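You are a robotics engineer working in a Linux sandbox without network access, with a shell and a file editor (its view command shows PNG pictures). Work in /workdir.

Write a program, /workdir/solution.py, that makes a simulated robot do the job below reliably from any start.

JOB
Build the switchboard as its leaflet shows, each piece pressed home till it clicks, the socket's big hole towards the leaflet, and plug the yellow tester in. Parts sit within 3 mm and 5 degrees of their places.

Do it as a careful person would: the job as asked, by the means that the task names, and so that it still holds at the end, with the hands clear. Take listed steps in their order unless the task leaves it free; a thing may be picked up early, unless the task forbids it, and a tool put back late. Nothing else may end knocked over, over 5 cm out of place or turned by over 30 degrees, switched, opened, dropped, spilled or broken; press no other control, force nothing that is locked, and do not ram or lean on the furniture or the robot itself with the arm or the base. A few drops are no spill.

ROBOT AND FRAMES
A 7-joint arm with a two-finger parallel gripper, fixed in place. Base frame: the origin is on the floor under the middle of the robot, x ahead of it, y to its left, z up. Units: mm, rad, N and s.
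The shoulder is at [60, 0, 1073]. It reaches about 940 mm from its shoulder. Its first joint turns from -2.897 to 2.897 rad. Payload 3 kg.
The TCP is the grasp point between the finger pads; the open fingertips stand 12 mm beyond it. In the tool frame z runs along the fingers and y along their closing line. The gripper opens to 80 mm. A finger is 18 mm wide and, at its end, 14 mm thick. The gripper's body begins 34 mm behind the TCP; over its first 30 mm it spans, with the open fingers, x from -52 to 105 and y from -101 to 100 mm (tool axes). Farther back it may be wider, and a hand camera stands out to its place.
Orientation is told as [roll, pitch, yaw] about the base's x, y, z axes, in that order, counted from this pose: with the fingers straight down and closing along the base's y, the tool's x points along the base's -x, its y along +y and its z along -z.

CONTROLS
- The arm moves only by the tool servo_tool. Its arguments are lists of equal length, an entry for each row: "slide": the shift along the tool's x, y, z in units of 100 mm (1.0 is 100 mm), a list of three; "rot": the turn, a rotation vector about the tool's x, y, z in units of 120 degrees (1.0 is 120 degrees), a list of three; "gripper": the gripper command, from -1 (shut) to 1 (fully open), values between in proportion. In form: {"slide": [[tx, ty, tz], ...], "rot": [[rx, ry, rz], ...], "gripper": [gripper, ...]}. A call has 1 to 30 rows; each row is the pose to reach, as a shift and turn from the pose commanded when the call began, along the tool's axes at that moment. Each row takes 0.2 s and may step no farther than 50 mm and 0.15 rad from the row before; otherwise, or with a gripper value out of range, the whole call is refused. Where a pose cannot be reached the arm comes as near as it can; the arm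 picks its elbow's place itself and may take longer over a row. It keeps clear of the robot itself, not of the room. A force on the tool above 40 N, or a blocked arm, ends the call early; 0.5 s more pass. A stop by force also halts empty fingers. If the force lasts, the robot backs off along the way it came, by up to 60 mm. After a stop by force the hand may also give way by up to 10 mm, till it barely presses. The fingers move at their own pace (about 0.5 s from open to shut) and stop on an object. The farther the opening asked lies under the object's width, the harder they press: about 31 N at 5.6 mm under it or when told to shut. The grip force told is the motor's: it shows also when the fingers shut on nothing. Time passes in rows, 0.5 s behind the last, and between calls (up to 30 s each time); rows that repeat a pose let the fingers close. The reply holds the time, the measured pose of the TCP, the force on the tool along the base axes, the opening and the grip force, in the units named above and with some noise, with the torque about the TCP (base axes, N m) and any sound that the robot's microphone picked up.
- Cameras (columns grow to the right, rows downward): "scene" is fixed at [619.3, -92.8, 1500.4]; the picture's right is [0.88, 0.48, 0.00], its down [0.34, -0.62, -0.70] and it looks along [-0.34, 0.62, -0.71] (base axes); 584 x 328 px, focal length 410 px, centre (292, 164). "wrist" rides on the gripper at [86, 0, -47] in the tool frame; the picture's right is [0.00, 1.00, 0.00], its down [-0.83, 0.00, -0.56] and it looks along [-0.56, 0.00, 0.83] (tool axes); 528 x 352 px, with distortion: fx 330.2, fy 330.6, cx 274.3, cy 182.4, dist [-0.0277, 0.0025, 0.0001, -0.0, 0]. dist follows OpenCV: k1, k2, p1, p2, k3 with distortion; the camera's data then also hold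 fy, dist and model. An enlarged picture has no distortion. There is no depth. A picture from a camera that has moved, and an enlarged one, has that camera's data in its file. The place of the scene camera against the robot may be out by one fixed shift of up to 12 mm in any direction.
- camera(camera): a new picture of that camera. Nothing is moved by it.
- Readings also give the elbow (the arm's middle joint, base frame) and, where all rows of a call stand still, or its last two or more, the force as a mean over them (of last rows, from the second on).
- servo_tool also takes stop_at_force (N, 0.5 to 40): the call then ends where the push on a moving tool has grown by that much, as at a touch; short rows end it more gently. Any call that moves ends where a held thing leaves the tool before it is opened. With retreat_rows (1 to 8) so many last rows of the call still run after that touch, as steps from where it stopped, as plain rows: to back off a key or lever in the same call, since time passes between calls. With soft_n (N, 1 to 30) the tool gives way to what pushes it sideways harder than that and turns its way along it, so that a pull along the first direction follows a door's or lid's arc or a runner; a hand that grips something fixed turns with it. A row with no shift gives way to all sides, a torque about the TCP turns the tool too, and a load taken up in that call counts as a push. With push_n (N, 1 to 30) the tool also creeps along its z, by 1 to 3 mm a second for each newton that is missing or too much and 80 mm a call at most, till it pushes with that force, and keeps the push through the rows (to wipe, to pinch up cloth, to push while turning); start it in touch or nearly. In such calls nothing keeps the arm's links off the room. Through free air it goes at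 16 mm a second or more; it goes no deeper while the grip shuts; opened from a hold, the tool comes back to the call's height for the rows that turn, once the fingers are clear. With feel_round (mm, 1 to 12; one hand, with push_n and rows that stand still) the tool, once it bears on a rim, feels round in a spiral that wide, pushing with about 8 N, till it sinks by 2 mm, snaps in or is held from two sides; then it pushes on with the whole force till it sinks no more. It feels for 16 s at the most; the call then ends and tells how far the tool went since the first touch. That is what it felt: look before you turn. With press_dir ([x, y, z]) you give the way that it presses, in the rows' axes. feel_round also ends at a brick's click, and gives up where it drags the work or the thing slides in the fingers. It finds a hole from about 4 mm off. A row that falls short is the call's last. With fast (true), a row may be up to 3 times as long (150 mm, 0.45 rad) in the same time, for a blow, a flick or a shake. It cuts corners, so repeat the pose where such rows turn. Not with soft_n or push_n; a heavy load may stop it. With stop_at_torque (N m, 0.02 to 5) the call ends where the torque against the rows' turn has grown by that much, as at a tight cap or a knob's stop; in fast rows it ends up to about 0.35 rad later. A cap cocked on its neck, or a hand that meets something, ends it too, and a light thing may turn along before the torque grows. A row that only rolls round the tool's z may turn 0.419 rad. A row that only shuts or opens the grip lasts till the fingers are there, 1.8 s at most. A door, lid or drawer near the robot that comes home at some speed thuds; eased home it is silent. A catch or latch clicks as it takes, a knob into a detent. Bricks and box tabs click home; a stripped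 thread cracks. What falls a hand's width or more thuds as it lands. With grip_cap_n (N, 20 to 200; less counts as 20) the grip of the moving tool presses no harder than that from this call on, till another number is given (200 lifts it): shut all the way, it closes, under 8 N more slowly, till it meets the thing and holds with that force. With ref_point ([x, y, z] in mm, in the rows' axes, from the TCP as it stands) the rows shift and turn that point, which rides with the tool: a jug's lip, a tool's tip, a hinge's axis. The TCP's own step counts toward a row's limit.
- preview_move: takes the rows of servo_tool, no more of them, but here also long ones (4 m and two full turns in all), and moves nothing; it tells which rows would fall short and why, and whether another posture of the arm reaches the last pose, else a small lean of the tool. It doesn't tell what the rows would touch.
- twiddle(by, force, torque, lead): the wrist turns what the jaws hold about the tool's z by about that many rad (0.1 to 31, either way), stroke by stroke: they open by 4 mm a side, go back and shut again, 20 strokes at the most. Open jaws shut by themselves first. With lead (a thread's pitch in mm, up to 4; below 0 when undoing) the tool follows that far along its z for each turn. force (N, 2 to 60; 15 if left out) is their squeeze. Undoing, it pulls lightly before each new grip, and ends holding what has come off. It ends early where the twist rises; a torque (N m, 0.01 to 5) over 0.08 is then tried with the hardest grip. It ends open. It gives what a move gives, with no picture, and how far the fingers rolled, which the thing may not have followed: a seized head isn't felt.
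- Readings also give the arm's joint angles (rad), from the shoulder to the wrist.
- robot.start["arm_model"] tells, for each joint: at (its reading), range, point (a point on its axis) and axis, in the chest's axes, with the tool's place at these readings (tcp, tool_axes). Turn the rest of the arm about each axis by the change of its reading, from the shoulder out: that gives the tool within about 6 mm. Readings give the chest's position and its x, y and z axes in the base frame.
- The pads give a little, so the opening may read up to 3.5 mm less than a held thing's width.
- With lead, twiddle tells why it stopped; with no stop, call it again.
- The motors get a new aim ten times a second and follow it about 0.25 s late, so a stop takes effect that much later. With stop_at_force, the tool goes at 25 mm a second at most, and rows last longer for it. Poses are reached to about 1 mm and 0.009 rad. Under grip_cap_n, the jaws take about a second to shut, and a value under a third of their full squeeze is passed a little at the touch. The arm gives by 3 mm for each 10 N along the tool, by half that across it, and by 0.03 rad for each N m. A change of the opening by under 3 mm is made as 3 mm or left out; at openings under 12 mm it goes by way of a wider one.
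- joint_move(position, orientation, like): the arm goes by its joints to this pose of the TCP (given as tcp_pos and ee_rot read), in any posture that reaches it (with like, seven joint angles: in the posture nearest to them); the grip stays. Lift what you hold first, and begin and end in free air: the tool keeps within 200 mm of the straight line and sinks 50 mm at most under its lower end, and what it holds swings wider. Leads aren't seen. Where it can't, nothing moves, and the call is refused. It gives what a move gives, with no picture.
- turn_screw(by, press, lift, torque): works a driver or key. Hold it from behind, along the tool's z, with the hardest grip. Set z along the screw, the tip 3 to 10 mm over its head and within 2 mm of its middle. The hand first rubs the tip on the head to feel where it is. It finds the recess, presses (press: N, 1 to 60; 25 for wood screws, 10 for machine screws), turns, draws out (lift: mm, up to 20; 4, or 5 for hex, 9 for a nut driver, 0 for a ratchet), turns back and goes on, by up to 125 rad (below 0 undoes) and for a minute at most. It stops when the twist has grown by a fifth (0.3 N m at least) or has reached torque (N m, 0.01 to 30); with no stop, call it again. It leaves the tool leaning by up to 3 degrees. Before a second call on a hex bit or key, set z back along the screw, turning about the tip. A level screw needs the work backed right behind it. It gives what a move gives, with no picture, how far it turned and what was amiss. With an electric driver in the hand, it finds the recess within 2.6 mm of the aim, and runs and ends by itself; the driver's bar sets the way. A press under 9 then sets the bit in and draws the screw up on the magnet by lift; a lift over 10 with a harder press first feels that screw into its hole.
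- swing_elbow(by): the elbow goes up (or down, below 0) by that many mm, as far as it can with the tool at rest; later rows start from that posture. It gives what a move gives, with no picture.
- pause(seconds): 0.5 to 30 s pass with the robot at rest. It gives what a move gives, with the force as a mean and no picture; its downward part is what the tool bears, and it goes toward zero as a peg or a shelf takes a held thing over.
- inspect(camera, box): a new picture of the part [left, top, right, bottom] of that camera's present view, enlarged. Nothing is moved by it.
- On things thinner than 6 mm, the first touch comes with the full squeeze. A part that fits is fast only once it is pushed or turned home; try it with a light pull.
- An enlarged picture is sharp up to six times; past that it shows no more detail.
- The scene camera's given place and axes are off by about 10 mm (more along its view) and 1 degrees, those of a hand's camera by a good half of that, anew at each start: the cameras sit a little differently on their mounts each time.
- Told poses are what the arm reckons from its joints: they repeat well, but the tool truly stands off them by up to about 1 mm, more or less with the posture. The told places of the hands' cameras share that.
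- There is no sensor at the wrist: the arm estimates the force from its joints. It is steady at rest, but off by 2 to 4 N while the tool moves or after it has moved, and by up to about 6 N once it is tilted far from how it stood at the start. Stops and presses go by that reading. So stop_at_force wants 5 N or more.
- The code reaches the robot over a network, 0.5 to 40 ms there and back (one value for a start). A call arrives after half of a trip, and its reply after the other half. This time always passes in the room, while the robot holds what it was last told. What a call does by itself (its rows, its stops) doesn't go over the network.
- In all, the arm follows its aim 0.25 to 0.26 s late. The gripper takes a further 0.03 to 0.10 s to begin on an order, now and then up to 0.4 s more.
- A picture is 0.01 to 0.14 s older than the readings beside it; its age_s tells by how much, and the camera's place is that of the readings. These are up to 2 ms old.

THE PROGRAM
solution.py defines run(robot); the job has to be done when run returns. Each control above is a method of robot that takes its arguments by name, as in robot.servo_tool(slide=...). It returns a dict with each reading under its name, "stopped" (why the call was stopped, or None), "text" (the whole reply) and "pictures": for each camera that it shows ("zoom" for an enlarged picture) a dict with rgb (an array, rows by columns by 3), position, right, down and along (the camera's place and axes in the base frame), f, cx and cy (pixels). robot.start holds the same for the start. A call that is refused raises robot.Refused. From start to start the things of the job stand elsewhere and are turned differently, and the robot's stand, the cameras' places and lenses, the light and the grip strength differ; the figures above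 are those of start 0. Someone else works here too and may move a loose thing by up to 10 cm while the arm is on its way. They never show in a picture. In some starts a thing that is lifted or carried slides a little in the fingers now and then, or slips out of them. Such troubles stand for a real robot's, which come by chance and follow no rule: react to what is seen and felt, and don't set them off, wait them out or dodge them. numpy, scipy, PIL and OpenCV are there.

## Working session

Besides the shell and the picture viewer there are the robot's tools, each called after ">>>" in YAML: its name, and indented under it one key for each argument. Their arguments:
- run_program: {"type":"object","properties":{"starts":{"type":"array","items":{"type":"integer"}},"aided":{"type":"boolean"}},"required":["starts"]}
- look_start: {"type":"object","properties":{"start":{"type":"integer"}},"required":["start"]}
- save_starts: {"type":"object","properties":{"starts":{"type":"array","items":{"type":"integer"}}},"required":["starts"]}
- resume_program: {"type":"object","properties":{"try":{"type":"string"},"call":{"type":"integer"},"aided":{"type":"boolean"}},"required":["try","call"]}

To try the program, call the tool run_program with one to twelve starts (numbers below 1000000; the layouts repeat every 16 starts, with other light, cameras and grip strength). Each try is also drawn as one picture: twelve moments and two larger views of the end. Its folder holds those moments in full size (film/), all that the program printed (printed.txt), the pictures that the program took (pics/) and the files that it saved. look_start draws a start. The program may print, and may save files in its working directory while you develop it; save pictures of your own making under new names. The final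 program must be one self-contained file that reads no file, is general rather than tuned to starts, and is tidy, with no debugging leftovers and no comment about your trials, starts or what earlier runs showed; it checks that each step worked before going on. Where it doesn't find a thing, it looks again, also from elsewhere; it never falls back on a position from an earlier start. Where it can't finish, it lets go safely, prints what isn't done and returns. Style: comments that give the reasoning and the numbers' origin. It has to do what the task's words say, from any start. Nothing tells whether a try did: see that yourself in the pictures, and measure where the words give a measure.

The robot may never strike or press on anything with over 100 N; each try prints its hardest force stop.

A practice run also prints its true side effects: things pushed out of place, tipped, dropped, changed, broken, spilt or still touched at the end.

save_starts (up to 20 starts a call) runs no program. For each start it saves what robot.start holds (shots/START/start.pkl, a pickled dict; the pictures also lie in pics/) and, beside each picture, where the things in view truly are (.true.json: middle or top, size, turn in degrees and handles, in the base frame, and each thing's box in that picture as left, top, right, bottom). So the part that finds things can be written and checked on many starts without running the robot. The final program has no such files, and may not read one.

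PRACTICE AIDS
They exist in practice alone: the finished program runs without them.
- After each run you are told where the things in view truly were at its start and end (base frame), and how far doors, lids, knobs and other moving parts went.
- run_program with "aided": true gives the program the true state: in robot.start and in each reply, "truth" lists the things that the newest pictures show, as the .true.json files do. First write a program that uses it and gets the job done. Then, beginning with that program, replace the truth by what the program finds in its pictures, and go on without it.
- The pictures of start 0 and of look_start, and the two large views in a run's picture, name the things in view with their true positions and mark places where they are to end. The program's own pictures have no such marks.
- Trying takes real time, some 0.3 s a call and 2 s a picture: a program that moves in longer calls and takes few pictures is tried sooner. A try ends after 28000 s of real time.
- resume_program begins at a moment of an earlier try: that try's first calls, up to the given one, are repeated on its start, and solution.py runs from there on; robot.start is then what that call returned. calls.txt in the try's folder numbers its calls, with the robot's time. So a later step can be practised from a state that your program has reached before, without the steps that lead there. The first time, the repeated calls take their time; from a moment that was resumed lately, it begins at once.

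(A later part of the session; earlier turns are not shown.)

```bash
cd /workdir; cat src/f_scene.py src/g_hand.py src/h_pilot.py
```

```text
# ======================================================================
# What is where
# ======================================================================
class Part:
    """One loose thing: its shape, where it belongs on the board, and where it was last seen."""

    def __init__(self, name, shape, seat=None):
        self.name, self.shape, self.seat = name, shape, seat
        self.T = None
        self.examined = False       # whether that pose comes from close-ups of several sides
        self.presses = 0            # how often the fingertips have pressed on it in its seat
        self.shoves = 0             # how often it has been pushed or drawn over the table
        self.mounted = False

    @property
    def middle(self):
        return apply(self.T, self.shape.middle)


def kit():
    """The parts in the leaflet's order; the slots run from the LIGHTS end, the socket takes two."""
    modules = [('first light switch', SWITCH), ('second light switch', SWITCH), ('bell button', BELL),
               ('circuit breaker', BREAKER), ('pilot lamp', LAMP), ('power switch', POWER)]
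    foot = GRID_TOP - FLANGE[0]
    return ([Part('grid', GRID, np.eye(4))]
            + [Part(name, shape, shift((k - 3.5) * PITCH, 0, foot)) for k, (name, shape) in enumerate(modules)]
            + [Part('socket', SOCKET, shift(3 * PITCH, 0, foot)), Part('cover', COVER, np.eye(4)),
               Part('tester', TESTER, shift(3 * PITCH, 0, foot + FLANGE[1]))])


class Scene:
    """The board, the parts, the walls and a map of all else that stands on the table."""
    LEAFLET_SLOPE = 265 / 193           # its height over its depth
    UNKNOWN = 60.0                      # the height allowed for what is no part of the kit

    def __init__(self, board):
        self.board = board
        self.parts = kit()
        self.block = Part('pin block', PIN_BLOCK)
        self.white = None
        self.rest = None                # the middle of the higher of the two rests
        self.setbacks = []              # tool poses at which a step failed
        # Till the table has been mapped, keep over the box and the way to it.
        self.wall, self.edge = -260.0, -300.0
        self.leaflet, self.skew = 140.0, 0.0        # its foot is the line y = leaflet + skew * x
        self.clutter = np.full((len(Terrain.YS), len(Terrain.XS)), 75, np.float32)

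    @property
    def table(self):
        return raised(self.board, -BOX_HEIGHT)

    def things(self, without=()):
        """The (shape, pose) pairs of the box and of the parts whose places are known."""
        return [(BOX, self.board)] + [(part.shape, part.T) for part in self.parts + [self.block]
                                      if part.T is not None and part not in without]

    def seats(self, part):
        """The poses that are right for the part; keyed ones have only one."""
        return [self.board @ part.seat @ spin for spin in spun(LEVEL, 360 if part.shape in (GRID, SOCKET, TESTER) else 180)]

    def built(self):
        """The box and all that is mounted on it, as one shape."""
        mounted = [(part.shape, inv(self.board) @ part.T) for part in self.parts if part.mounted]
        return Shape(BOX.solids + [solid.moved(T) for shape, T in mounted for solid in shape.solids],
                     [(apply(T, outline), colour) for shape, T in mounted for outline, colour in shape.marks])

    def past_leaflet(self):
        return Terrain.YS[:, None] - self.leaflet - self.skew * Terrain.XS

    def terrain(self, without=(), extra=()):
        past = self.past_leaflet()
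        heights = np.where(past > -2, past * self.LEAFLET_SLOPE + 8, self.clutter)
        heights[(Terrain.XS < self.wall) | (past > 195)] = 2000
        return Terrain(self.table, heights.astype(np.float32), self.things(without) + list(extra))

    def evidence(self, views, without=()):
        return [Evidence(view, self.things(without)) for view in views]

    def mask_floor(self, view):
        """What shows past the table's front edge is no evidence of anything on the table."""
        pixels = np.dstack(np.meshgrid(*map(np.arange, view.size)))
        view.covered |= apply(inv(self.table), view.on_level(pixels, self.table[2, 3]))[..., 1] < self.edge
        return view

    def _flat(self, view, image):
        flat, valid = level_map(view, np.float32(image), self.table, Terrain.XS, Terrain.YS)
        return flat, valid & (level_map(view, np.uint8(view.covered), self.table, Terrain.XS, Terrain.YS)[0] == 0)

    def find_walls(self, views):
        """The wall, the leaflet and the table's front edge are where no view shows table any more."""
        table = np.max([np.prod(self._flat(view, view.odds[LABEL['table']]), axis=0) for view in views], axis=0) > 0.6
        columns = table[(Terrain.YS > -300) & (Terrain.YS < 150)].mean(0) > 0.15
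        rows = table[:, np.abs(Terrain.XS) < 120].mean(1) > 0.15
        self.wall = Terrain.XS[columns].min()
        self.edge = Terrain.YS[ndimage.binary_opening(rows, iterations=10)].min() - 10
        x, y = np.meshgrid(Terrain.XS, Terrain.YS)
        lane = (np.abs(x) < 150) & (y > 110) & (y < 250)
        x, y, table = x[lane], y[lane], table[lane]
        lines = itertools.product(np.arange(130, 230, 1.0), np.arange(-0.12, 0.12, 0.01))
        self.leaflet, self.skew = max(lines, key=lambda line: (table == (y < line[0] + line[1] * x)).sum())

    def locate(self, part, views, near=None, anyhow=False):
        """Look for the part in the views, all over the table or only near a point. Lying anyhow,
        it may be on top of the board, and a module may show nothing but its dark body."""
        shape, evidence = part.shape, self.evidence(views, [part])
        xs, ys = np.arange(self.wall + 10, 460, 3.0), np.arange(self.edge, self.leaflet - 8, 3.0)
        if near is not None:
            x, y, _ = apply(inv(self.table), near)
            xs, ys = xs[np.abs(xs - np.clip(x, xs[0], xs[-1])) < 90], ys[np.abs(ys - np.clip(y, ys[0], ys[-1])) < 90]
        colours = dict.fromkeys(KEY_COLOURS[shape] + ['dark'] * (anyhow and shape in MODULES))
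        spots = [] if near is None else [near]
        for height in (16, BOX_HEIGHT + 18) if anyhow else (16,):
            for spot in seeds(shape, colours, evidence, raised(self.table, height), xs, ys):
                on_board = (np.abs(apply(inv(self.table), spot)[:2]) < BOX.high[:2] + shape.radius / 2).all()
                if (height < BOX_HEIGHT or on_board) and all(np.linalg.norm(spot - other) > 15 for other in spots):
                    spots.append(spot)
        if not spots:
            return None
        floor = self.table[2, 3]
        best = find_tester(evidence, spots, floor) if shape is TESTER else find_part(shape, evidence, spots, floor, anyhow)
        return best if best and best.sound else None

    def locate_all(self, views):
        """Place all loose parts; gives those that want a closer look.

        Most are where they were last seen, or lie flat. Big and strongly coloured parts come
        first: what they explain can't be taken for another.
        """
        loose = sorted((part for part in self.parts + [self.block] if not part.mounted),
                       key=lambda part: list(KEY_COLOURS).index(part.shape))
        for part in loose:
            last, part.T, part.examined = part.T, None, False
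            if last is not None and part.shape is not TESTER:       # that one looks the same when it has rolled
                evidence = self.evidence(views)
                sighting = rightly_spun(part.shape, Sighting(part.shape, last, evidence), evidence)
                part.T = sighting.T if sighting.sure else None
        doubtful = []
        for part in loose:
            if part.T is None:
                sighting = self.locate(part, views)
                part.T = sighting and sighting.T
                if part is not self.block and (part.shape is TESTER or not (sighting and sighting.sure)):
                    doubtful.append(part)
        for part in doubtful:
            if part.shape is not TESTER or part.T is None:
                sighting = self.locate(part, views, anyhow=True)
                part.T = sighting and sighting.T
        if self.rest is None and self.parts[0].T is not None:
            self.rest = apply(inv(self.table), self.parts[0].middle)
        return [part for part in doubtful if part.T is not None]

    def infer_block(self):
        """A tester that stands straight is in its block, and hides most of it."""
        tester, block = self.parts[-1], self.block
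        if (not tester.mounted and tester.T is not None and tester.T[2, 2] > np.cos(deg(6))
                and (block.T is None or apart(block.T, tester.T)[0] < 35)):
            block.T = tester.T @ shift(z=-PIN_BLOCK.high[2])

    def map_clutter(self, views):
        """Heights for what is neither bare table nor a known thing."""
        votes, hidden_by_known = [], False
        for view in views:
            known = cv2.dilate(np.uint8(labels(view, self.things()) != NOTHING), np.ones((5, 5)))
            known, valid = self._flat(view, known)
            hidden_by_known |= valid & (known > 0)
            # Near the brown cover and base, the table takes on their glow and looks like wood.
            groups = [('table',), ('wood', 'orange', 'brown'), ('white',), tuple(MATERIALS)]
            votes.append([cv2.blur(self._flat(view, sum(view.odds[LABEL[name]] for name in group))[0], (3, 3))
                          * (valid & (known == 0)) for group in groups])
        table, wood, white, seen = np.max(votes, axis=0)
        # The tape across the table is white but flat.
        across = (Terrain.YS > -300) & (Terrain.YS < self.leaflet)
        tape = ndimage.binary_dilation((white[across] > 0.3).sum(0) > 0.5 * (seen[across] > 0.5).sum(0) + 30, iterations=3)
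        bare = (table > 0.45) | ((seen < 0.5) & hidden_by_known) | (tape & (white + table > 0.4)) | (self.past_leaflet() > -4)
        low = ndimage.binary_opening(~bare, np.ones((4, 4)))
        tall = ndimage.binary_opening(low & (table + wood < 0.6), np.ones((6, 6)))
        x, y = np.meshgrid(Terrain.XS, Terrain.YS)
        by_grid = np.hypot(x - self.rest[0], y - self.rest[1]) < 105 if self.rest is not None else True
        wooden = np.where(by_grid, REST_HEIGHT[GRID], REST_HEIGHT[COVER])
        self.clutter = np.where(tall, self.UNKNOWN, np.where(low, wooden, Terrain.BARE)).astype(np.float32)
# ======================================================================
# Driving the robot
# ======================================================================
class Trouble(Exception):
    """A step did not go as planned; the scene has to be looked at anew."""


class NoWay(Trouble):
    """The arm can't get to a pose; nothing has moved."""


class Hand:
    """The robot's controls in base-frame terms."""

    def __init__(self, robot):
        self.robot, self.reading = robot, robot.start
        self.arm, self.lens = Arm(robot.start), Lens()
        self.asked = 80.0               # the opening last asked for
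        self.clicks = 0

    @property
    def T(self):
        return tool_pose(self.reading)

    @property
    def q(self):
        return np.array(self.reading['joint angles'], float)

    @property
    def opening(self):
        return float(self.reading['grip_width'])

    @property
    def force(self):
        return np.array(self.reading['contact_force'], float)

    def _note(self, reply):
        self.reading = reply
        heard = reply['text'].partition('heard:')[2]
        self.clicks += 'snap' in heard or 'click' in heard
        return reply['stopped']

    def rows(self, poses, **options):
        """Run through poses given in the tool's present axes; tells why the call stopped, if it did."""
        return self._note(self.robot.servo_tool(
            slide=[(T[:3, 3] / 100).tolist() for T in poses],
            rot=[(rotvec(T) / deg(120)).tolist() for T in poses],
            gripper=[float(np.clip(self.asked / 40 - 1, -1, 1))] * len(poses), **options))

    def line(self, T, step=20.0, **options):
        """Go straight to a pose, in rows of `step` mm."""
        goal = inv(self.T) @ T
        distance, angle = apart(np.eye(4), goal)
        n = int(np.clip(np.ceil(max(distance / step, angle / 0.1)), 1, 30))
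        return self.rows([between(np.eye(4), goal, (k + 1) / n) for k in range(n)], **options)

    def settle(self, T):
        """Take out what the arm falls short of a pose by."""
        for _ in range(3):
            distance, angle = apart(self.T, T)
            if distance < 0.3 and angle < 0.003:
                break
            self.line(T)

    def feel(self, T, step=2.0, force=8.0):
        """Go slowly towards a pose till something is touched; tells by how much it fell short."""
        self.line(T, step, stop_at_force=force)
        return apart(self.T, T)[0]

    def press(self, force, **options):
        """Push straight down, giving way to the sides, then take the load off again."""
        down = (-UP @ self.T[:3, :3]).tolist()
        self.rows([np.eye(4)] * 8, push_n=force, press_dir=down, **options)
        deepest = self.T
        self.rows([pose(-0.25 * max(self.force[2], 0) * np.array(down))])     # the arm gives 0.3 mm a newton
        return deepest

    def jump(self, q):
        """Go by the joints to a posture near by, or straight to its pose if that is refused."""
        T = self.arm.frames(q)[-1]
        angles = Rotation.from_matrix((T @ DOWN)[:3, :3]).as_euler('xyz')
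        try:
            return self._note(self.robot.joint_move(position=T[:3, 3].tolist(), orientation=angles.tolist(),
                                                    like=q.tolist()))
        except self.robot.Refused:
            return self.line(T)

    def set_opening(self, opening):
        self.asked = float(np.clip(opening, 0, 80))
        return self.rows([np.eye(4)])

    def wait(self, seconds=0.5):
        return self._note(self.robot.pause(seconds=seconds))

    def picture(self, points=None, border=10.0):
        """A picture of the hand camera, enlarged to the points and `border` mm round them."""
        lens = self.robot.start['pictures']['wrist']
        size = np.array(lens['rgb'].shape[1::-1])
        low, high = np.zeros(2), size
        if points is not None:
            c = apply(inv(self.T @ CAMERA @ self.lens.offset), points)
            depth = np.maximum(c[:, 2:], 20.0)
            uv = c[:, :2] / depth * lens['f'] + [lens['cx'], lens['cy']]
            half = (uv.max(0) - uv.min(0)) / 2 + border * lens['f'] / depth.min()
            half = size / 2 * np.clip((half / size * 2).max(), 1 / 6, 1)
            middle = np.clip((uv.max(0) + uv.min(0)) / 2, half, size - half)
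            low, high = middle - half, middle + half
        reply = self.robot.inspect(camera='wrist', box=[int(round(v)) for v in (*low, *high)])
        fingers = [(FINGER, self.T @ T) for T in finger_poses(self.opening)]
        return View(reply['pictures']['zoom'], self.lens, fingers)



# ======================================================================
# Moving through the room
# ======================================================================
class Pilot:
    """Plans and drives the ways between poses, clear of `terrain`."""

    def __init__(self, hand):
        self.hand, self.arm = hand, hand.arm
        self.terrain = None
        self.load = np.zeros((0, 3))    # points of what is held, in tool axes

    def posture(self, T, terrain=None):
        """The least awkward posture that reaches the pose with the arm in the clear, or None."""
        postures = self.arm.postures(T)
        order = np.argsort(self.arm.strain(postures) + 0.03 * ((postures - self.hand.q) ** 2).sum(1))
        for q in postures[order[:60:5]]:
            if (terrain or self.terrain).clears_balls(self.arm.balls(q)):
                return q
        return None

    def _leg(self, start, end):
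        """Postures on the way between two: the wrist turns as its joints do, the TCP goes straight."""
        n = int(np.ceil(np.abs(end - start).max() / 0.7 + 1e-6))
        first, last = (self.arm.frames(q)[-1][:3, 3] for q in (start, end))
        way = []
        for t in np.arange(1, n) / n:
            q = start + t * (end - start)
            others = self.arm.postures(pose(first + t * (last - first), self.arm.frames(q)[-1][:3, :3]))
            gaps = np.linalg.norm(others - q, axis=1)
            way.append(others[gaps.argmin()] if len(others) and gaps.min() < 0.7 else q)
        return way + [end]

    def _clear(self, way, points, margin):
        for start, end in zip(way, way[1:]):
            for t in np.linspace(0, 1, int(np.abs(end - start).max() / 0.03) + 2):
                q = start + t * (end - start)
                T = self.arm.frames(q)[-1]
                if (self.terrain.room(points, T) < margin or self.terrain.lowest(points, T) < 15
                        or not self.terrain.clears_balls(self.arm.balls(q), 0)):
                    return False
        return True

    def travel(self, goal):
        """Go to a pose in free air, as low as is safe: straight, else over the top, else by way
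        of the open space in front of the box."""
        here = self.hand.T
        hub = apply(self.terrain.table, (0, -170, 0))
        # No height helps next to a wall: there the way need only be as free as its ends.
        points = np.vstack([hand_points(self.hand.opening), self.load])
        margin = np.clip(min(self.terrain.room(points, raised(T, 220)) for T in (here, goal)) - 3, 1.5, 12)
        for by_hub, lift in sorted(itertools.product((False, True), (0, 20, 40, 70, 110, 160, 220)),
                                   key=lambda option: option[1] + 100 * option[0]):
            level = min(here[2, 3], goal[2, 3]) + lift
            first, last = (raised(T, max(level - T[2, 3], 0)) for T in (here, goal))
            corners = [first, last]
            if by_hub:
                hub[2] = max(first[2, 3], last[2, 3])
                corners[1:1] = [pose(hub, first[:3, :3]), pose(hub, last[:3, :3])]
            stops = [self.posture(T) for T in corners]
            if first[2, 3] == here[2, 3]:
                stops[0] = self.hand.q
            if any(q is None for q in stops):
                continue
            way = stops[:1] + [q for a, b in zip(stops, stops[1:]) for q in self._leg(a, b)]
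            if self._clear(way, points, margin):
                break
        else:
            raise NoWay('there is no free way for the arm')
        if first[2, 3] > here[2, 3]:
            self.go(first)
        for q in self._leg(self.hand.q, way[1]) + way[2:]:
            if self.hand.jump(q):
                raise Trouble('a move was stopped: ' + str(self.hand.reading['stopped']))
        if last[2, 3] > goal[2, 3]:
            self.go(goal)

    def go(self, T, **options):
        """A straight move that nothing should stop."""
        stopped = self.hand.line(T, **options)
        if stopped:
            raise Trouble('a move was stopped: ' + str(stopped))

    def aim(self, target, distance, direction=None, yaw=None, occluders=(), spots=()):
        """Bring the camera `distance` mm from the target, looking about along `direction` and with
        the hand about at `yaw`, if given, and with the spots not hidden by the occluders."""
        options = []
        slants = [(0, 0)] + list(itertools.product((12, 24, 36, 48), range(0, 360, 30)))
        for slant, side in deg(slants):
            along = np.array([np.sin(slant) * np.cos(side), np.sin(slant) * np.sin(side), -np.cos(slant)])
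            eye = target - distance * along
            cost = 3 * angle_between(along, direction) if direction is not None else 3 * abs(slant - deg(24))
            if len(spots):
                cost += 6 * hidden(spots, eye, occluders).mean()
            for angle in deg(np.arange(0, 360, 20)):
                right = unit(np.cross((np.cos(angle), np.sin(angle), 0), along))
                T = pose(eye, np.column_stack([right, np.cross(along, right), along])) @ inv(CAMERA)
                turned = abs(wrap(angle - (heading(-self.hand.T[:3, 0]) if yaw is None else yaw)))
                options.append((cost + (0.3 if yaw is None else 1) * turned + 0.8 * angle_between(T[:3, 2], -UP), T))
        points, best, best_cost = hand_points(self.hand.opening), None, np.inf
        for cost, T in sorted(options, key=lambda option: option[0]):
            if cost >= best_cost:
                break
            if self.terrain.room(points, T) >= 18 and self.terrain.lowest(points, T) > 25:
                q = self.posture(T)
                if q is not None and cost + 0.5 * self.arm.strain(q) < best_cost:
                    best, best_cost = T, cost + 0.5 * self.arm.strain(q)
        if best is None:
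            raise NoWay('there is no place to look from')
        self.travel(best)
```

```bash
cd /workdir; cat src/i_grips.py src/j_look.py
```

```text
# ======================================================================
# Ways to hold the parts, and what to do with them
# ======================================================================
X, Y, Z = np.eye(3)


class Grip:
    """A pinch on a part, told in the part's axes.

    The fingers close along `closing` on two faces `width` apart, whose mean has the corners `face`.
    They lean by `lean` about that line (above 0 the camera rises) and reach `depth` mm under the
    faces' top; `gap` is the air beside each of them on the way down.
    """

    def __init__(self, closing, face, width, lean, depth, gap, cost):
        self.closing, self.face, self.width = closing, np.array(face, float), width
        self.lean, self.depth, self.opening = lean, depth, width + 2 * gap
        self.cost = cost + 1.5 * abs(lean)

    def tool(self, T, height=0.0):
        """The tool's pose for the part at T, or `height` mm before it on the way down the faces."""
        y = T[:3, :3] @ self.closing
        x = unit(np.cross(y, -UP))
        down, face = np.cross(x, y), apply(T, self.face)
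        tool = pose(face.mean(0), np.column_stack([x, y, down])) @ turn('y', self.lean) @ shift(z=-PAD)
        reached = (apply(tool, [(-9, 0, TIP), (9, 0, TIP)]) @ down).max() - (face @ down).min()
        return pose((self.depth - height - reached) * down) @ tool

    def points(self):
        return np.vstack([hand_points(self.opening), finger_points(self.width)])


# Leans that the hand's camera and the block on its back allow next to the table. A module needs
# 86 degrees to stand up; they are shared between picking it up and setting it down.
LEANS = deg([0, -7, 7, -14, 14, -20, 20, -26, -30, 30, 40, 46, 50])
DEPTHS = ((19, 0), (16, 0.1), (13, 0.4), (10, 0.9), (6.5, 1.6))     # and the price of a shallow hold
GAPS = ((7, 0), (3.5, 0.8))
TESTER_SIDE = ((0, 0, 6), (0, 0, 25))


def grips(shape, T):
    """All pinches of the shape at T whose closing line is about level, the cheapest first."""
    leans, depths, gaps = LEANS, DEPTHS, GAPS
    if shape is GRID:
        # Through two windows, or at an end where the middle is out of reach. The fingers just fit.
        spans = [(x, 2 * PITCH + 2.4, 0.03 * abs(x)) for x in PITCH * np.arange(-2, 2)] + [(-104.5, 29, 3), (104.5, 29, 3)]
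        faces = [(X, [(x, 0, GRID_TOP)], width, cost) for x, width, cost in spans]
        leans, depths, gaps = LEANS[:5], ((5, 0), (3.5, 1.5)), ((2, 0),)
    elif shape is COVER:
        # By one rail, and only just deep enough: the inner finger will hang over the modules.
        faces = [(Y, [(x, y, 12)], 22.5, abs(x) / 30) for x in (23, -23, 55, -55) for y in (-34.75, 34.75)]
        leans, depths, gaps = LEANS[:5], ((5.5, 0), (3, 2)), ((2.5, 0),)
    elif shape is TESTER:
        level = np.cross(T[2, :3], Z)
        first = heading(level) if np.linalg.norm(level) > 0.1 else 0.0
        faces = [(turn('z', first + a)[:3, 0], TESTER_SIDE, 2 * TESTER_RADIUS, 0) for a in deg(np.arange(0, 180, 15))]
        if abs(T[2, 2]) < 0.5:
            # Lying, its faces are the lines at the height of its axis. It can also be had between
            # its back and the tip of its big pin; a lean of the hand then rolls it.
            depths, (x, y, _, pin) = ((14, 0), (10, 0.2), (6.5, 0.9)), PINS[0]
            faces.append((Z, [(x, y, (TESTER_TOP - pin) / 2)], TESTER_TOP + pin, 1))
        elif T[2, 2] < 0:           # overturned, its pins must stay clear of the hand
            depths = DEPTHS[1:]
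    else:
        half = shape.high[0]
        faces = [(Y, [(x, 0, z) for x in (-half, half) for z in FLANGE], 45, 0)]
        faces += [(X, [(0, y + shove, z) for y in (-22.5, 22.5) for z in FLANGE], 2 * half, 0.2 + abs(shove) / 20)
                  for shove in ((0, -10, 10) if abs(T[2, 1]) < 0.5 else (0,))]
        if abs(T[2, 2]) < 0.5:      # lying, it can be taken by its body too
            faces += [(Y, [(x, 0, 11) for x in (1.4 - half, half - 1.4)], 41.6, 1)]
        elif T[2, 2] < 0:           # overturned, its plate is too near the table
            faces = [(closing, [(0, 0, 2.2), (0, 0, 20)], width, 0) for closing, width in ((Y, 41.6), (X, 2 * half - 2.7))]
        # Across the lane behind the box it may only be had between its foot and its face.
        faces += [(Z, [(x, 0, shape.middle[2]) for x in (1.4 - half, half - 1.4)], min(shape.high[2], 34.2), 2.5)]
    faces = [(sign * closing, *rest) for closing, *rest in faces for sign in (1, -1) if abs(T[2, :3] @ closing) < 0.37]
    if shape is COVER:      # only an end shows where it is lengthwise, so the camera has to be on the nearer one's side
        faces = [(closing, face, width, cost + 5 * (closing[1] * face[0][0] > 0)) for closing, face, width, cost in faces]
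    return sorted((Grip(closing, face, width, lean, depth, gap, cost + shallow + tight + 4 * abs(T[2, :3] @ closing))
                   for closing, face, width, cost in faces
                   for lean, (depth, shallow), (gap, tight) in itertools.product(leans, depths, gaps)),
                  key=lambda grip: grip.cost)


def landed(shape, T, floor):
    """Where a part comes to rest that is let go in touch with the floor: it rocks onto its nearest side."""
    up = T[2, :3]
    if shape is TESTER:
        side = -Z if up[2] < -0.65 else unit(up * [1, 1, 0] + 1e-6 * Y)
    else:
        sides = [LEVEL, OVERTURNED] + [turn(axis, sign * LYING) for axis in 'xy' for sign in (1, -1)]
        side = max((R[2, :3] for R in sides), key=lambda normal: normal @ up)
    corners = apply(T, shape.corners)
    pivot = corners[corners[:, 2].argmin()]
    T = pose(pivot, rotmat(unit(np.cross(T[:3, :3] @ side, UP)) * angle_between(side, up))) @ pose(-pivot) @ T
    return raised(T, floor - apply(T, shape.corners)[:, 2].min())


class Move:
    """A pick, and the pose that the part is brought to: its seat, or a place on the table."""

    def __init__(self, part, grip, goal, mounts, cost):
        self.part, self.grip, self.goal, self.mounts, self.cost = part, grip, goal, mounts, cost


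class Shove:
    """A level shift of a part by the shut fingers, which start at `tool`: on top of it or behind it."""
    GAP = 3.0           # the air between the part and fingers that come down behind it

    def __init__(self, part, tool, way, on_top, cost):
        self.part, self.tool, self.way, self.on_top, self.cost = part, tool, way, on_top, cost


class Planner:
    """Chooses the next move for a part in a terrain that holds everything but this part."""
    CRAMPED = {18.0: 0, 12.0: 0.1, 7.5: 0.3, 4.5: 0.8, 3.0: 1.8, 1.5: 4}       # by the room round the hand

    def __init__(self, pilot, scene, part, terrain):
        self.pilot, self.scene, self.part, self.shape, self.terrain = pilot, scene, part, part.shape, terrain

    def over_table(self, tool, grip):
        """Whether the fingers stay 2 mm over the table, and the hand, which is known less well, 5 mm."""
        corners = np.vstack([apply(T, FINGER.corners) for T in finger_poses(grip.opening)])
        return self.terrain.lowest(corners, tool) > 2 and self.terrain.lowest(HAND.corners, tool) > 5

    def price(self, tool, grip, least=1.5):
        """What it costs to bring the hand straight down to a pose; infinite if it can't be done."""
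        if not self.over_table(tool, grip):
            return np.inf
        # In the grid's windows the fingertips may touch its rest.
        room = self.terrain.room(grip.points(), raised(tool, 6 * (self.shape is GRID)))
        q = self.pilot.posture(tool, self.terrain) if room >= least else None
        if q is None or self.pilot.posture(raised(tool, 50), self.terrain) is None:
            return np.inf
        by_wall = room < 12 and self.terrain.room(HAND.corners, raised(tool, 220)) < 12
        failures = sum(alike(tool, setback, 20) for setback in self.scene.setbacks)
        return self.CRAMPED[room] + 0.5 * self.pilot.arm.strain(q) + 1.5 * failures + 3 * by_wall

    def seats(self, grip, G):
        """The seat poses that can be reached holding the part like this, with their costs."""
        slant = angle_between(G[:3, 2], -Z)
        if self.shape is TESTER:
            fits = slant < deg(45) and grip.depth > 12
        elif self.shape in (GRID, COVER):
            fits = True
        else:   # neighbours and the grid leave only the upper part of the plate's ends free
            fits = slant < deg(13) and grip.closing[1] and grip.depth < FLANGE[1] - FLANGE[0]
        for seat in self.scene.seats(self.part) if fits else ():
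            # The cover is let go as low as the inner finger can get; the less it drops the better.
            drop = self.terrain.sunk(apply(seat @ G, grip.points())) if self.shape is COVER else 0
            lift = 3 if self.shape is TESTER else 15
            yield seat, self.price(raised(seat @ G, lift), grip) + 4 * slant + 0.3 * drop

    def stances(self):
        """The ways the part may be set down, as (cost, pose), by how many more regrips it then needs."""
        if self.shape in (GRID, COVER):
            return [[(0, LEVEL)]]
        if self.shape is not TESTER:
            # A module tips over at 24 degrees sideways and 48 lengthwise, the socket at 48 either way.
            # Let go at half of that it rocks onto its foot; a steep one falls onto its side.
            broad, sides = ('yx', 'yx') if self.shape is SOCKET else ('x', 'y')
            upright = [('y', 0, 0), ('y', 12, 0), ('x', 12, 0)] + [(axis, 24, 0.5) for axis in broad]
            lying = [(axis, 86 + more, more / 20) for axis in sides for more in (0, 15, 30)]
            return [[(cost, turn(axis, sign * deg(tilt))) for axis, tilt, cost in rank for sign in (1, -1)]
                    for rank in (upright, lying)]
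        # The tester can't stand on its pins. From lying it is plugged in with the hand aslant, which
        # the board and the arm allow only if the right side was up. A regrip can roll it by 30 degrees.
        spins, good = spun(LEVEL, 10), []
        for spin in spins:
            T = turn('y', deg(90)) @ spin
            pinches = [Grip(sign * np.cross(T[2, :3], Z), TESTER_SIDE, 2 * TESTER_RADIUS, LEANS.max(), 14, 7, 0)
                       for sign in (1, -1)]
            good.append(any(cost < 4.5 for grip in pinches for _, cost in self.seats(grip, inv(T) @ grip.tool(T))))
        good = ndimage.minimum_filter1d(good, 3, mode='wrap')
        ranks = [ndimage.maximum_filter1d(good, size, mode='wrap') for size in (1, 7, 13, 19, 25)]
        return [[(0, turn('y', deg(tilt)) @ spin) for spin in itertools.compress(spins, rank) for tilt in (90, 74, 106)]
                for rank in ranks]

    def mount(self, T):
        """The best move straight from T to the seat, or None."""
        best = None
        for grip in grips(self.shape, T):
            if best and grip.cost > best.cost:
                break
            tool = grip.tool(T)
            seat, cost = min(self.seats(grip, inv(T) @ tool), key=lambda s: s[1], default=(None, np.inf))
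            cost += grip.cost
            if cost < (best.cost if best else np.inf):
                cost += self.price(tool, grip)
                if cost < (best.cost if best else np.inf):
                    best = Move(self.part, grip, seat, True, cost)
        return best

    def stance(self, grip, G, stances):
        """The least awkward of the stances for setting the part down held like this, and its cost."""
        options = []
        for k, (cost, R) in enumerate(stances):
            _, sideways, down = np.clip(-R[2, :3] @ G[:3, :3], -1, 1)
            if abs(sideways) < 0.3 and down > 0.4:
                options.append((cost + max(np.arccos(down), 0.7) + 3 * abs(sideways) + 0.001 * k, R))
        return next(((cost, R) for cost, R in sorted(options, key=lambda option: option[0])
                     if self.over_table(self.terrain.table @ resting(self.shape, R) @ G, grip)), (np.inf, None))

    def picks(self, T, stances):
        """The four cheapest grips at T that allow one of the stances, as (cost, grip, stance)."""
        found = []
        for grip in grips(self.shape, T):
            if len(found) == 4 and grip.cost + 0.7 > found[-1][0]:
                break
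            tool = grip.tool(T)
            if self.over_table(tool, grip):
                cost, stance = self.stance(grip, inv(T) @ tool, stances)
                cost += grip.cost + (self.price(tool, grip) if stance is not None else 0)
                if cost < np.inf:
                    found = sorted(found + [(cost, grip, stance)], key=lambda f: f[0])[:4]
        return found

    def spots(self, near):
        """Free places on the table between the robot and the box, the roomy and near ones first."""
        free = cv2.distanceTransform(np.uint8(self.terrain.heights < -1), cv2.DIST_L2, 3) * Terrain.CELL
        local = np.array([(x, y, 0) for x in range(-225, 246, 30) for y in range(-305, -94, 30)], float)
        room, spots = free[Terrain.cells(local)], apply(self.terrain.table, local)
        reach = np.linalg.norm((spots - self.pilot.arm.shoulder)[:, :2], axis=1)
        # A part that slips may bounce 10 cm, so keep twice that from the table's edge; the hand wants room by the wall.
        exposed = np.maximum(self.scene.edge + 200 - local[:, 1], 0) + np.maximum(self.scene.wall + 150 - local[:, 0], 0)
        cost = (np.maximum(75 - room, 0) / 25 + np.linalg.norm((spots - near)[:, :2], axis=1) / 200
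                + np.abs(reach - 520) / 200 + exposed / 60)
        for setback in self.scene.setbacks:
            cost += 3 * (np.linalg.norm(spots - setback[:3, 3], axis=1) < 70)
        return [(cost[k], spots[k]) for k in np.argsort(cost) if room[k] > min(self.shape.radius, 50) + 8]

    def lay(self, grip, G, stance, near, goes_on=None):
        """The best pose on the table for the part held like this, from which `goes_on` is true; and its cost."""
        options = []
        for spot_cost, spot in self.spots(near):
            if len(options) >= 12 and spot_cost + 1 > min(cost for cost, _ in options):
                break
            for R in spun(stance, 20):
                T = pose(spot) @ resting(self.shape, R)
                turned = abs(wrap(heading((T @ G)[:3, 1]) - heading((self.part.T @ G)[:3, 1])))
                cost = spot_cost + 0.2 * turned + self.price(T @ G, grip, 7.5)
                if cost < np.inf:
                    options.append((cost, T))
        options.sort(key=lambda option: option[0])
        return next(((cost, T) for cost, T in options[:40]
                     if goes_on is None or goes_on(landed(self.shape, T, self.terrain.table[2, 3]))), (np.inf, None))

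    def shift_over(self):
        """The best move to a free place, and into a stance from which the fewest further moves are needed."""
        T, ranks = self.part.T, self.stances()
        tests = [self.mount] + [lambda laid, better=better: self.picks(laid, better) for better in ranks]
        for stances, goes_on in zip(ranks, tests):
            best = None
            for cost, grip, stance in self.picks(T, stances):
                if best is None or cost + 1 < best.cost:
                    more, goal = self.lay(grip, inv(T) @ grip.tool(T), stance, self.part.middle, goes_on)
                    if goal is not None and (best is None or cost + more < best.cost):
                        best = Move(self.part, grip, goal, False, cost + more)
            if best:
                return best
        return None

    def ease(self, T=None, limit=np.inf):
        """The cost of the easiest way to take the part up. Where there is none it is 12 and more,
        by how much of the table within 50 mm is taken: freeing a part may need several steps."""
        T = self.part.T if T is None else T
        around = apply(T, self.shape.middle) + np.vstack([ring(r, 0, n=24) for r in (30, 40, 50)])
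        limit = min(limit, 12 + 20 * np.mean(self.terrain.height_at(around) > self.terrain.table[2, 3]))
        for grip in grips(self.shape, T):
            if grip.cost < limit:
                limit = min(limit, grip.cost + self.price(grip.tool(T), grip))
        return limit

    def shove(self, limit):
        """The best way to push or draw the part to where it is easier to take than `limit`, or None."""
        T, best = self.part.T, None
        outline = apply(T, self.shape.points)
        ground = max(self.terrain.table[2, 3], outline[:, 2].min()) + 2
        topples = self.shape is TESTER and T[2, 2] > 0.5
        for distance, angle in itertools.product((20, 40, 65, 95), deg(np.arange(0, 360, 20))):
            way = distance * np.array([np.cos(angle), np.sin(angle), 0])
            # It may start in touch with something, but has to come clear of it at once.
            swept = np.vstack([outline + t * unit(way) for t in np.arange(5, distance + 6, 5)])
            if (self.terrain.height_at(swept) > np.maximum(swept[:, 2], ground)).any():
                continue
            # Fingertips on top hold hardly better than the table does, unless the part rolls.
            rolls = self.shape is TESTER and abs(T[2, 2]) < 0.5 and abs(T[:3, 2] @ unit(way)) < 0.4
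            effort = 1 + distance / 80 + 6 * topples + 0.7 * self.part.shoves
            cost = effort + self.ease(pose(way) @ T, limit - effort)
            for on_top, risk in ((False, 1.5 * rolls), (True, 2 * (not rolls))):
                tool = self._shover(way, on_top) if cost + risk < limit - 0.01 else None
                if tool is not None:
                    best, limit = Shove(self.part, tool, way, on_top, cost + risk), cost + risk
        return best

    def _shover(self, way, on_top):
        """Where the shut fingers start: on the part's top, or on the ground behind it. None if they can't."""
        ahead, corners = unit(way), apply(self.part.T, self.shape.corners)
        middle = apply(self.part.T, TESTER_BODY.middle if self.shape is TESTER else self.shape.middle)
        pinch, options = Grip(Y, [middle], 0, 0, 0, 0, 0), [(np.inf, None)]
        for lean, R in itertools.product(LEANS[:7], spun(turn('z', heading(ahead)) @ DOWN, 30 if on_top else 90)):
            R = R @ turn('y', lean)
            if on_top:
                tool = pose((*middle[:2], corners[:, 2].max())) @ R @ shift(9 * np.sign(lean), 0, -TIP)
            else:
                points = apply(R, hand_points(0))
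                height = corners[:, 2].min() + 4 - points[:, 2].min()
                low = points[points[:, 2] + height < corners[:, 2].max() + 1]
                behind = (low @ ahead).max() - ((corners - middle) @ ahead).min() + Shove.GAP
                if np.abs(low[:, :2]).max() > 40:      # more than the fingers would reach the part
                    continue
                tool = pose((*(middle - behind * ahead)[:2], height)) @ R
            stroke = way + Shove.GAP * ahead
            cost = 3 * abs(lean) + max(self.price(pose(t * stroke) @ tool, pinch, 3) for t in (0, 0.33, 0.67, 1))
            options.append((cost, tool if cost < np.inf else None))
        return min(options, key=lambda option: option[0])[1]


# ======================================================================
# Looking
# ======================================================================
class Surveyor:
    """Takes the pictures that build the scene and keep it up to date."""
    FIRST_RIM = 720 + BOX_HEIGHT        # a table of standard height; only the first guess
    # Target in the table's frame, distance, slant and its side, yaw of the hand (degrees from the
    # board's y). The box views differ enough in all three to tell the camera's mount.
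    BOX_VIEWS = (((0, 0, BOX_HEIGHT), 240, 36, -80, -80), ((0, 0, BOX_HEIGHT), 220, 0, 0, 0),
                 ((0, 0, BOX_HEIGHT), 240, 36, 80, 80))
    TABLE_VIEWS = (((-110, 80, 0), 340, 12, 70, 90), ((-130, -220, 0), 390, 12, 20, 0),
                   ((190, -220, 0), 390, 12, -20, 0), ((200, 50, 0), 340, 12, -70, -90), ((0, 90, 0), 320, 0, 0, -130))

    def __init__(self, hand, pilot):
        self.hand, self.pilot, self.scene = hand, pilot, None
        self.ready = False      # whether the camera is calibrated and the walls are known

    def picture(self, points=None, border=10.0):
        return self.scene.mask_floor(classify(self.hand.picture(points, border), self.scene.white))

    def _aim(self, target, distance, slant, side, yaw):
        table = self.scene.table
        direction = table @ turn('z', deg(side)) @ turn('x', deg(slant))
        self.pilot.aim(apply(table, target), distance, -direction[:3, 2], heading(table[:3, 1]) + deg(yaw))

    def _spot_box(self, attempt):
        """The box's rough pose. If the first pictures don't show it, the hand draws in from the
        walls, rises and looks round. True finds score 0.3 and more, false ones less than 0.25."""
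        def search(pictures):
            views = [View(picture, Lens()) for picture in pictures]
            return [find_box(view, self.FIRST_RIM, view.on_level(view.centre, self.FIRST_RIM), 450) for view in views]

        hand, shoulder = self.hand, self.hand.arm.shoulder
        found = [] if attempt else search(hand.robot.start['pictures'].values())
        perch = pose(shoulder) @ turn('z', heading(hand.T[:3, 3] - shoulder)) @ shift(300, 0, 160)
        for yaw in deg([0, 45, -45]):
            if attempt or max(score for _, score in found) < 0.3:
                self.pilot.go(pose(perch[:3, 3], hand.T[:3, :3]))
                self.pilot.go(perch @ turn('z', yaw) @ DOWN @ turn('y', deg(-12)))
                found += search(hand.robot.camera(camera=name)['pictures'][name] for name in ('scene', 'wrist'))
        T, score = max(found, key=lambda find: find[1])
        if score < 0.3 - 0.02 * attempt:
            raise Trouble('the box is not to be seen')
        return T

    def first_look(self, attempt=0):
        """Find the box, calibrate the hand camera on it, and map the table."""
        hand, pilot = self.hand, self.pilot
        hand.lens = Lens()
        self.scene = scene = Scene(self._spot_box(attempt))
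        pilot.terrain = scene.terrain()
        # The hand may start next to a wall, so it comes in front of the box before it turns.
        box = scene.board[:3, 3]
        pilot.go(pose(box - 220 * unit((box - hand.arm.shoulder) * [1, 1, 0]) + 230 * UP, hand.T[:3, :3]), step=40)
        self._aim((0, 0, BOX_HEIGHT), 300, 24, 0, 0)
        views = [hand.picture()]
        T, score = find_box(views[0], box[2], box, 250)
        if score > 0.3:
            scene.board = T
        for view in self.BOX_VIEWS:
            self._aim(*view)
            views.append(hand.picture(apply(scene.board, BOX.corners)))
        for view in self.TABLE_VIEWS:
            self._aim(*view)
            views.append(hand.picture())
        fit = calibrate(views, scene.board, hand.lens)
        if fit.support < 0.3:
            raise Trouble('the box does not look as expected')
        hand.lens.freeze()
        scene.board, scene.white = fit.T, box_white(views, fit.T)
        views = [classify(view, scene.white) for view in views]
        scene.find_walls(views)
        self.ready = True
        self._map([scene.mask_floor(view) for view in views])

    def survey(self, attempt=0):
        """Map the table anew; each further attempt looks from other sides."""
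        self.pilot.terrain = self.scene.terrain()
        views = []
        for target, distance, slant, side, yaw in self.BOX_VIEWS[1:2] + self.TABLE_VIEWS:
            with contextlib.suppress(NoWay):
                self._aim(target, distance, slant + 12 * (attempt > 0), side + 130 * attempt, yaw)
            views.append(self.picture())
        self._map(views)

    def _map(self, views):
        scene = self.scene
        doubtful = scene.locate_all(views)
        scene.map_clutter(views)
        for part in doubtful:
            self.examine(part, views)
        scene.infer_block()
        scene.map_clutter(views)
        self.pilot.terrain = scene.terrain()

    def examine(self, part, earlier=()):
        """Find the part again close up, from three sides; its pose is None if it isn't there."""
        scene, views, middle = self.scene, list(earlier), part.middle
        self.pilot.terrain = scene.terrain()
        around = middle + part.shape.radius * np.vstack([ring(0.8, 0, n=12), ring(0.5, -0.5, n=12)])
        around[:, 2] = np.maximum(around[:, 2], scene.table[2, 3] + 2)
        for side in ((-0.7, 0.1), (0.7, 0.1), (0, 0.3 if apply(inv(scene.board), middle)[1] < 0 else -0.3)):
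            direction = unit(scene.board[:3, :2] @ side - UP)
            with contextlib.suppress(NoWay):
                self.pilot.aim(middle, 150 + part.shape.radius, direction, None, scene.things([part]), around)
            views.append(self.picture(around, 45))
        sighting = scene.locate(part, views, middle, anyhow=True)
        part.T, part.examined = sighting and sighting.T, True

    def recheck(self, part):
        self.examine(part)
        if part.T is None:
            raise Trouble(f'the {part.name} is not where it was')

    def confirm(self, part):
        """Refine the part's pose from where the hand is; tells whether it is about where it was thought."""
        view = self.picture(apply(part.T, part.shape.corners), 15)
        evidence, spread = self.scene.evidence([view], [part]), (4, 4, 1, 0.04, 0.04, 0.15)
        sighting = max((Sighting(part.shape, part.T, evidence, spread, start=pose(offset) @ part.T)
                        for offset in [(0, 0, 0)] + ring(5, 0, n=6)), key=lambda s: s.support)
        if part.shape is SOCKET:
            sighting = rightly_spun(SOCKET, sighting, evidence, spread)
        # True fits have a support of 0.6 and more unless the light is poor, false ones up to 0.56.
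        found = sighting.sound and sighting.support > (0.35 if part.examined else 0.58) and alike(sighting.T, part.T)
        if found:
            part.T = sighting.T
        return found
```

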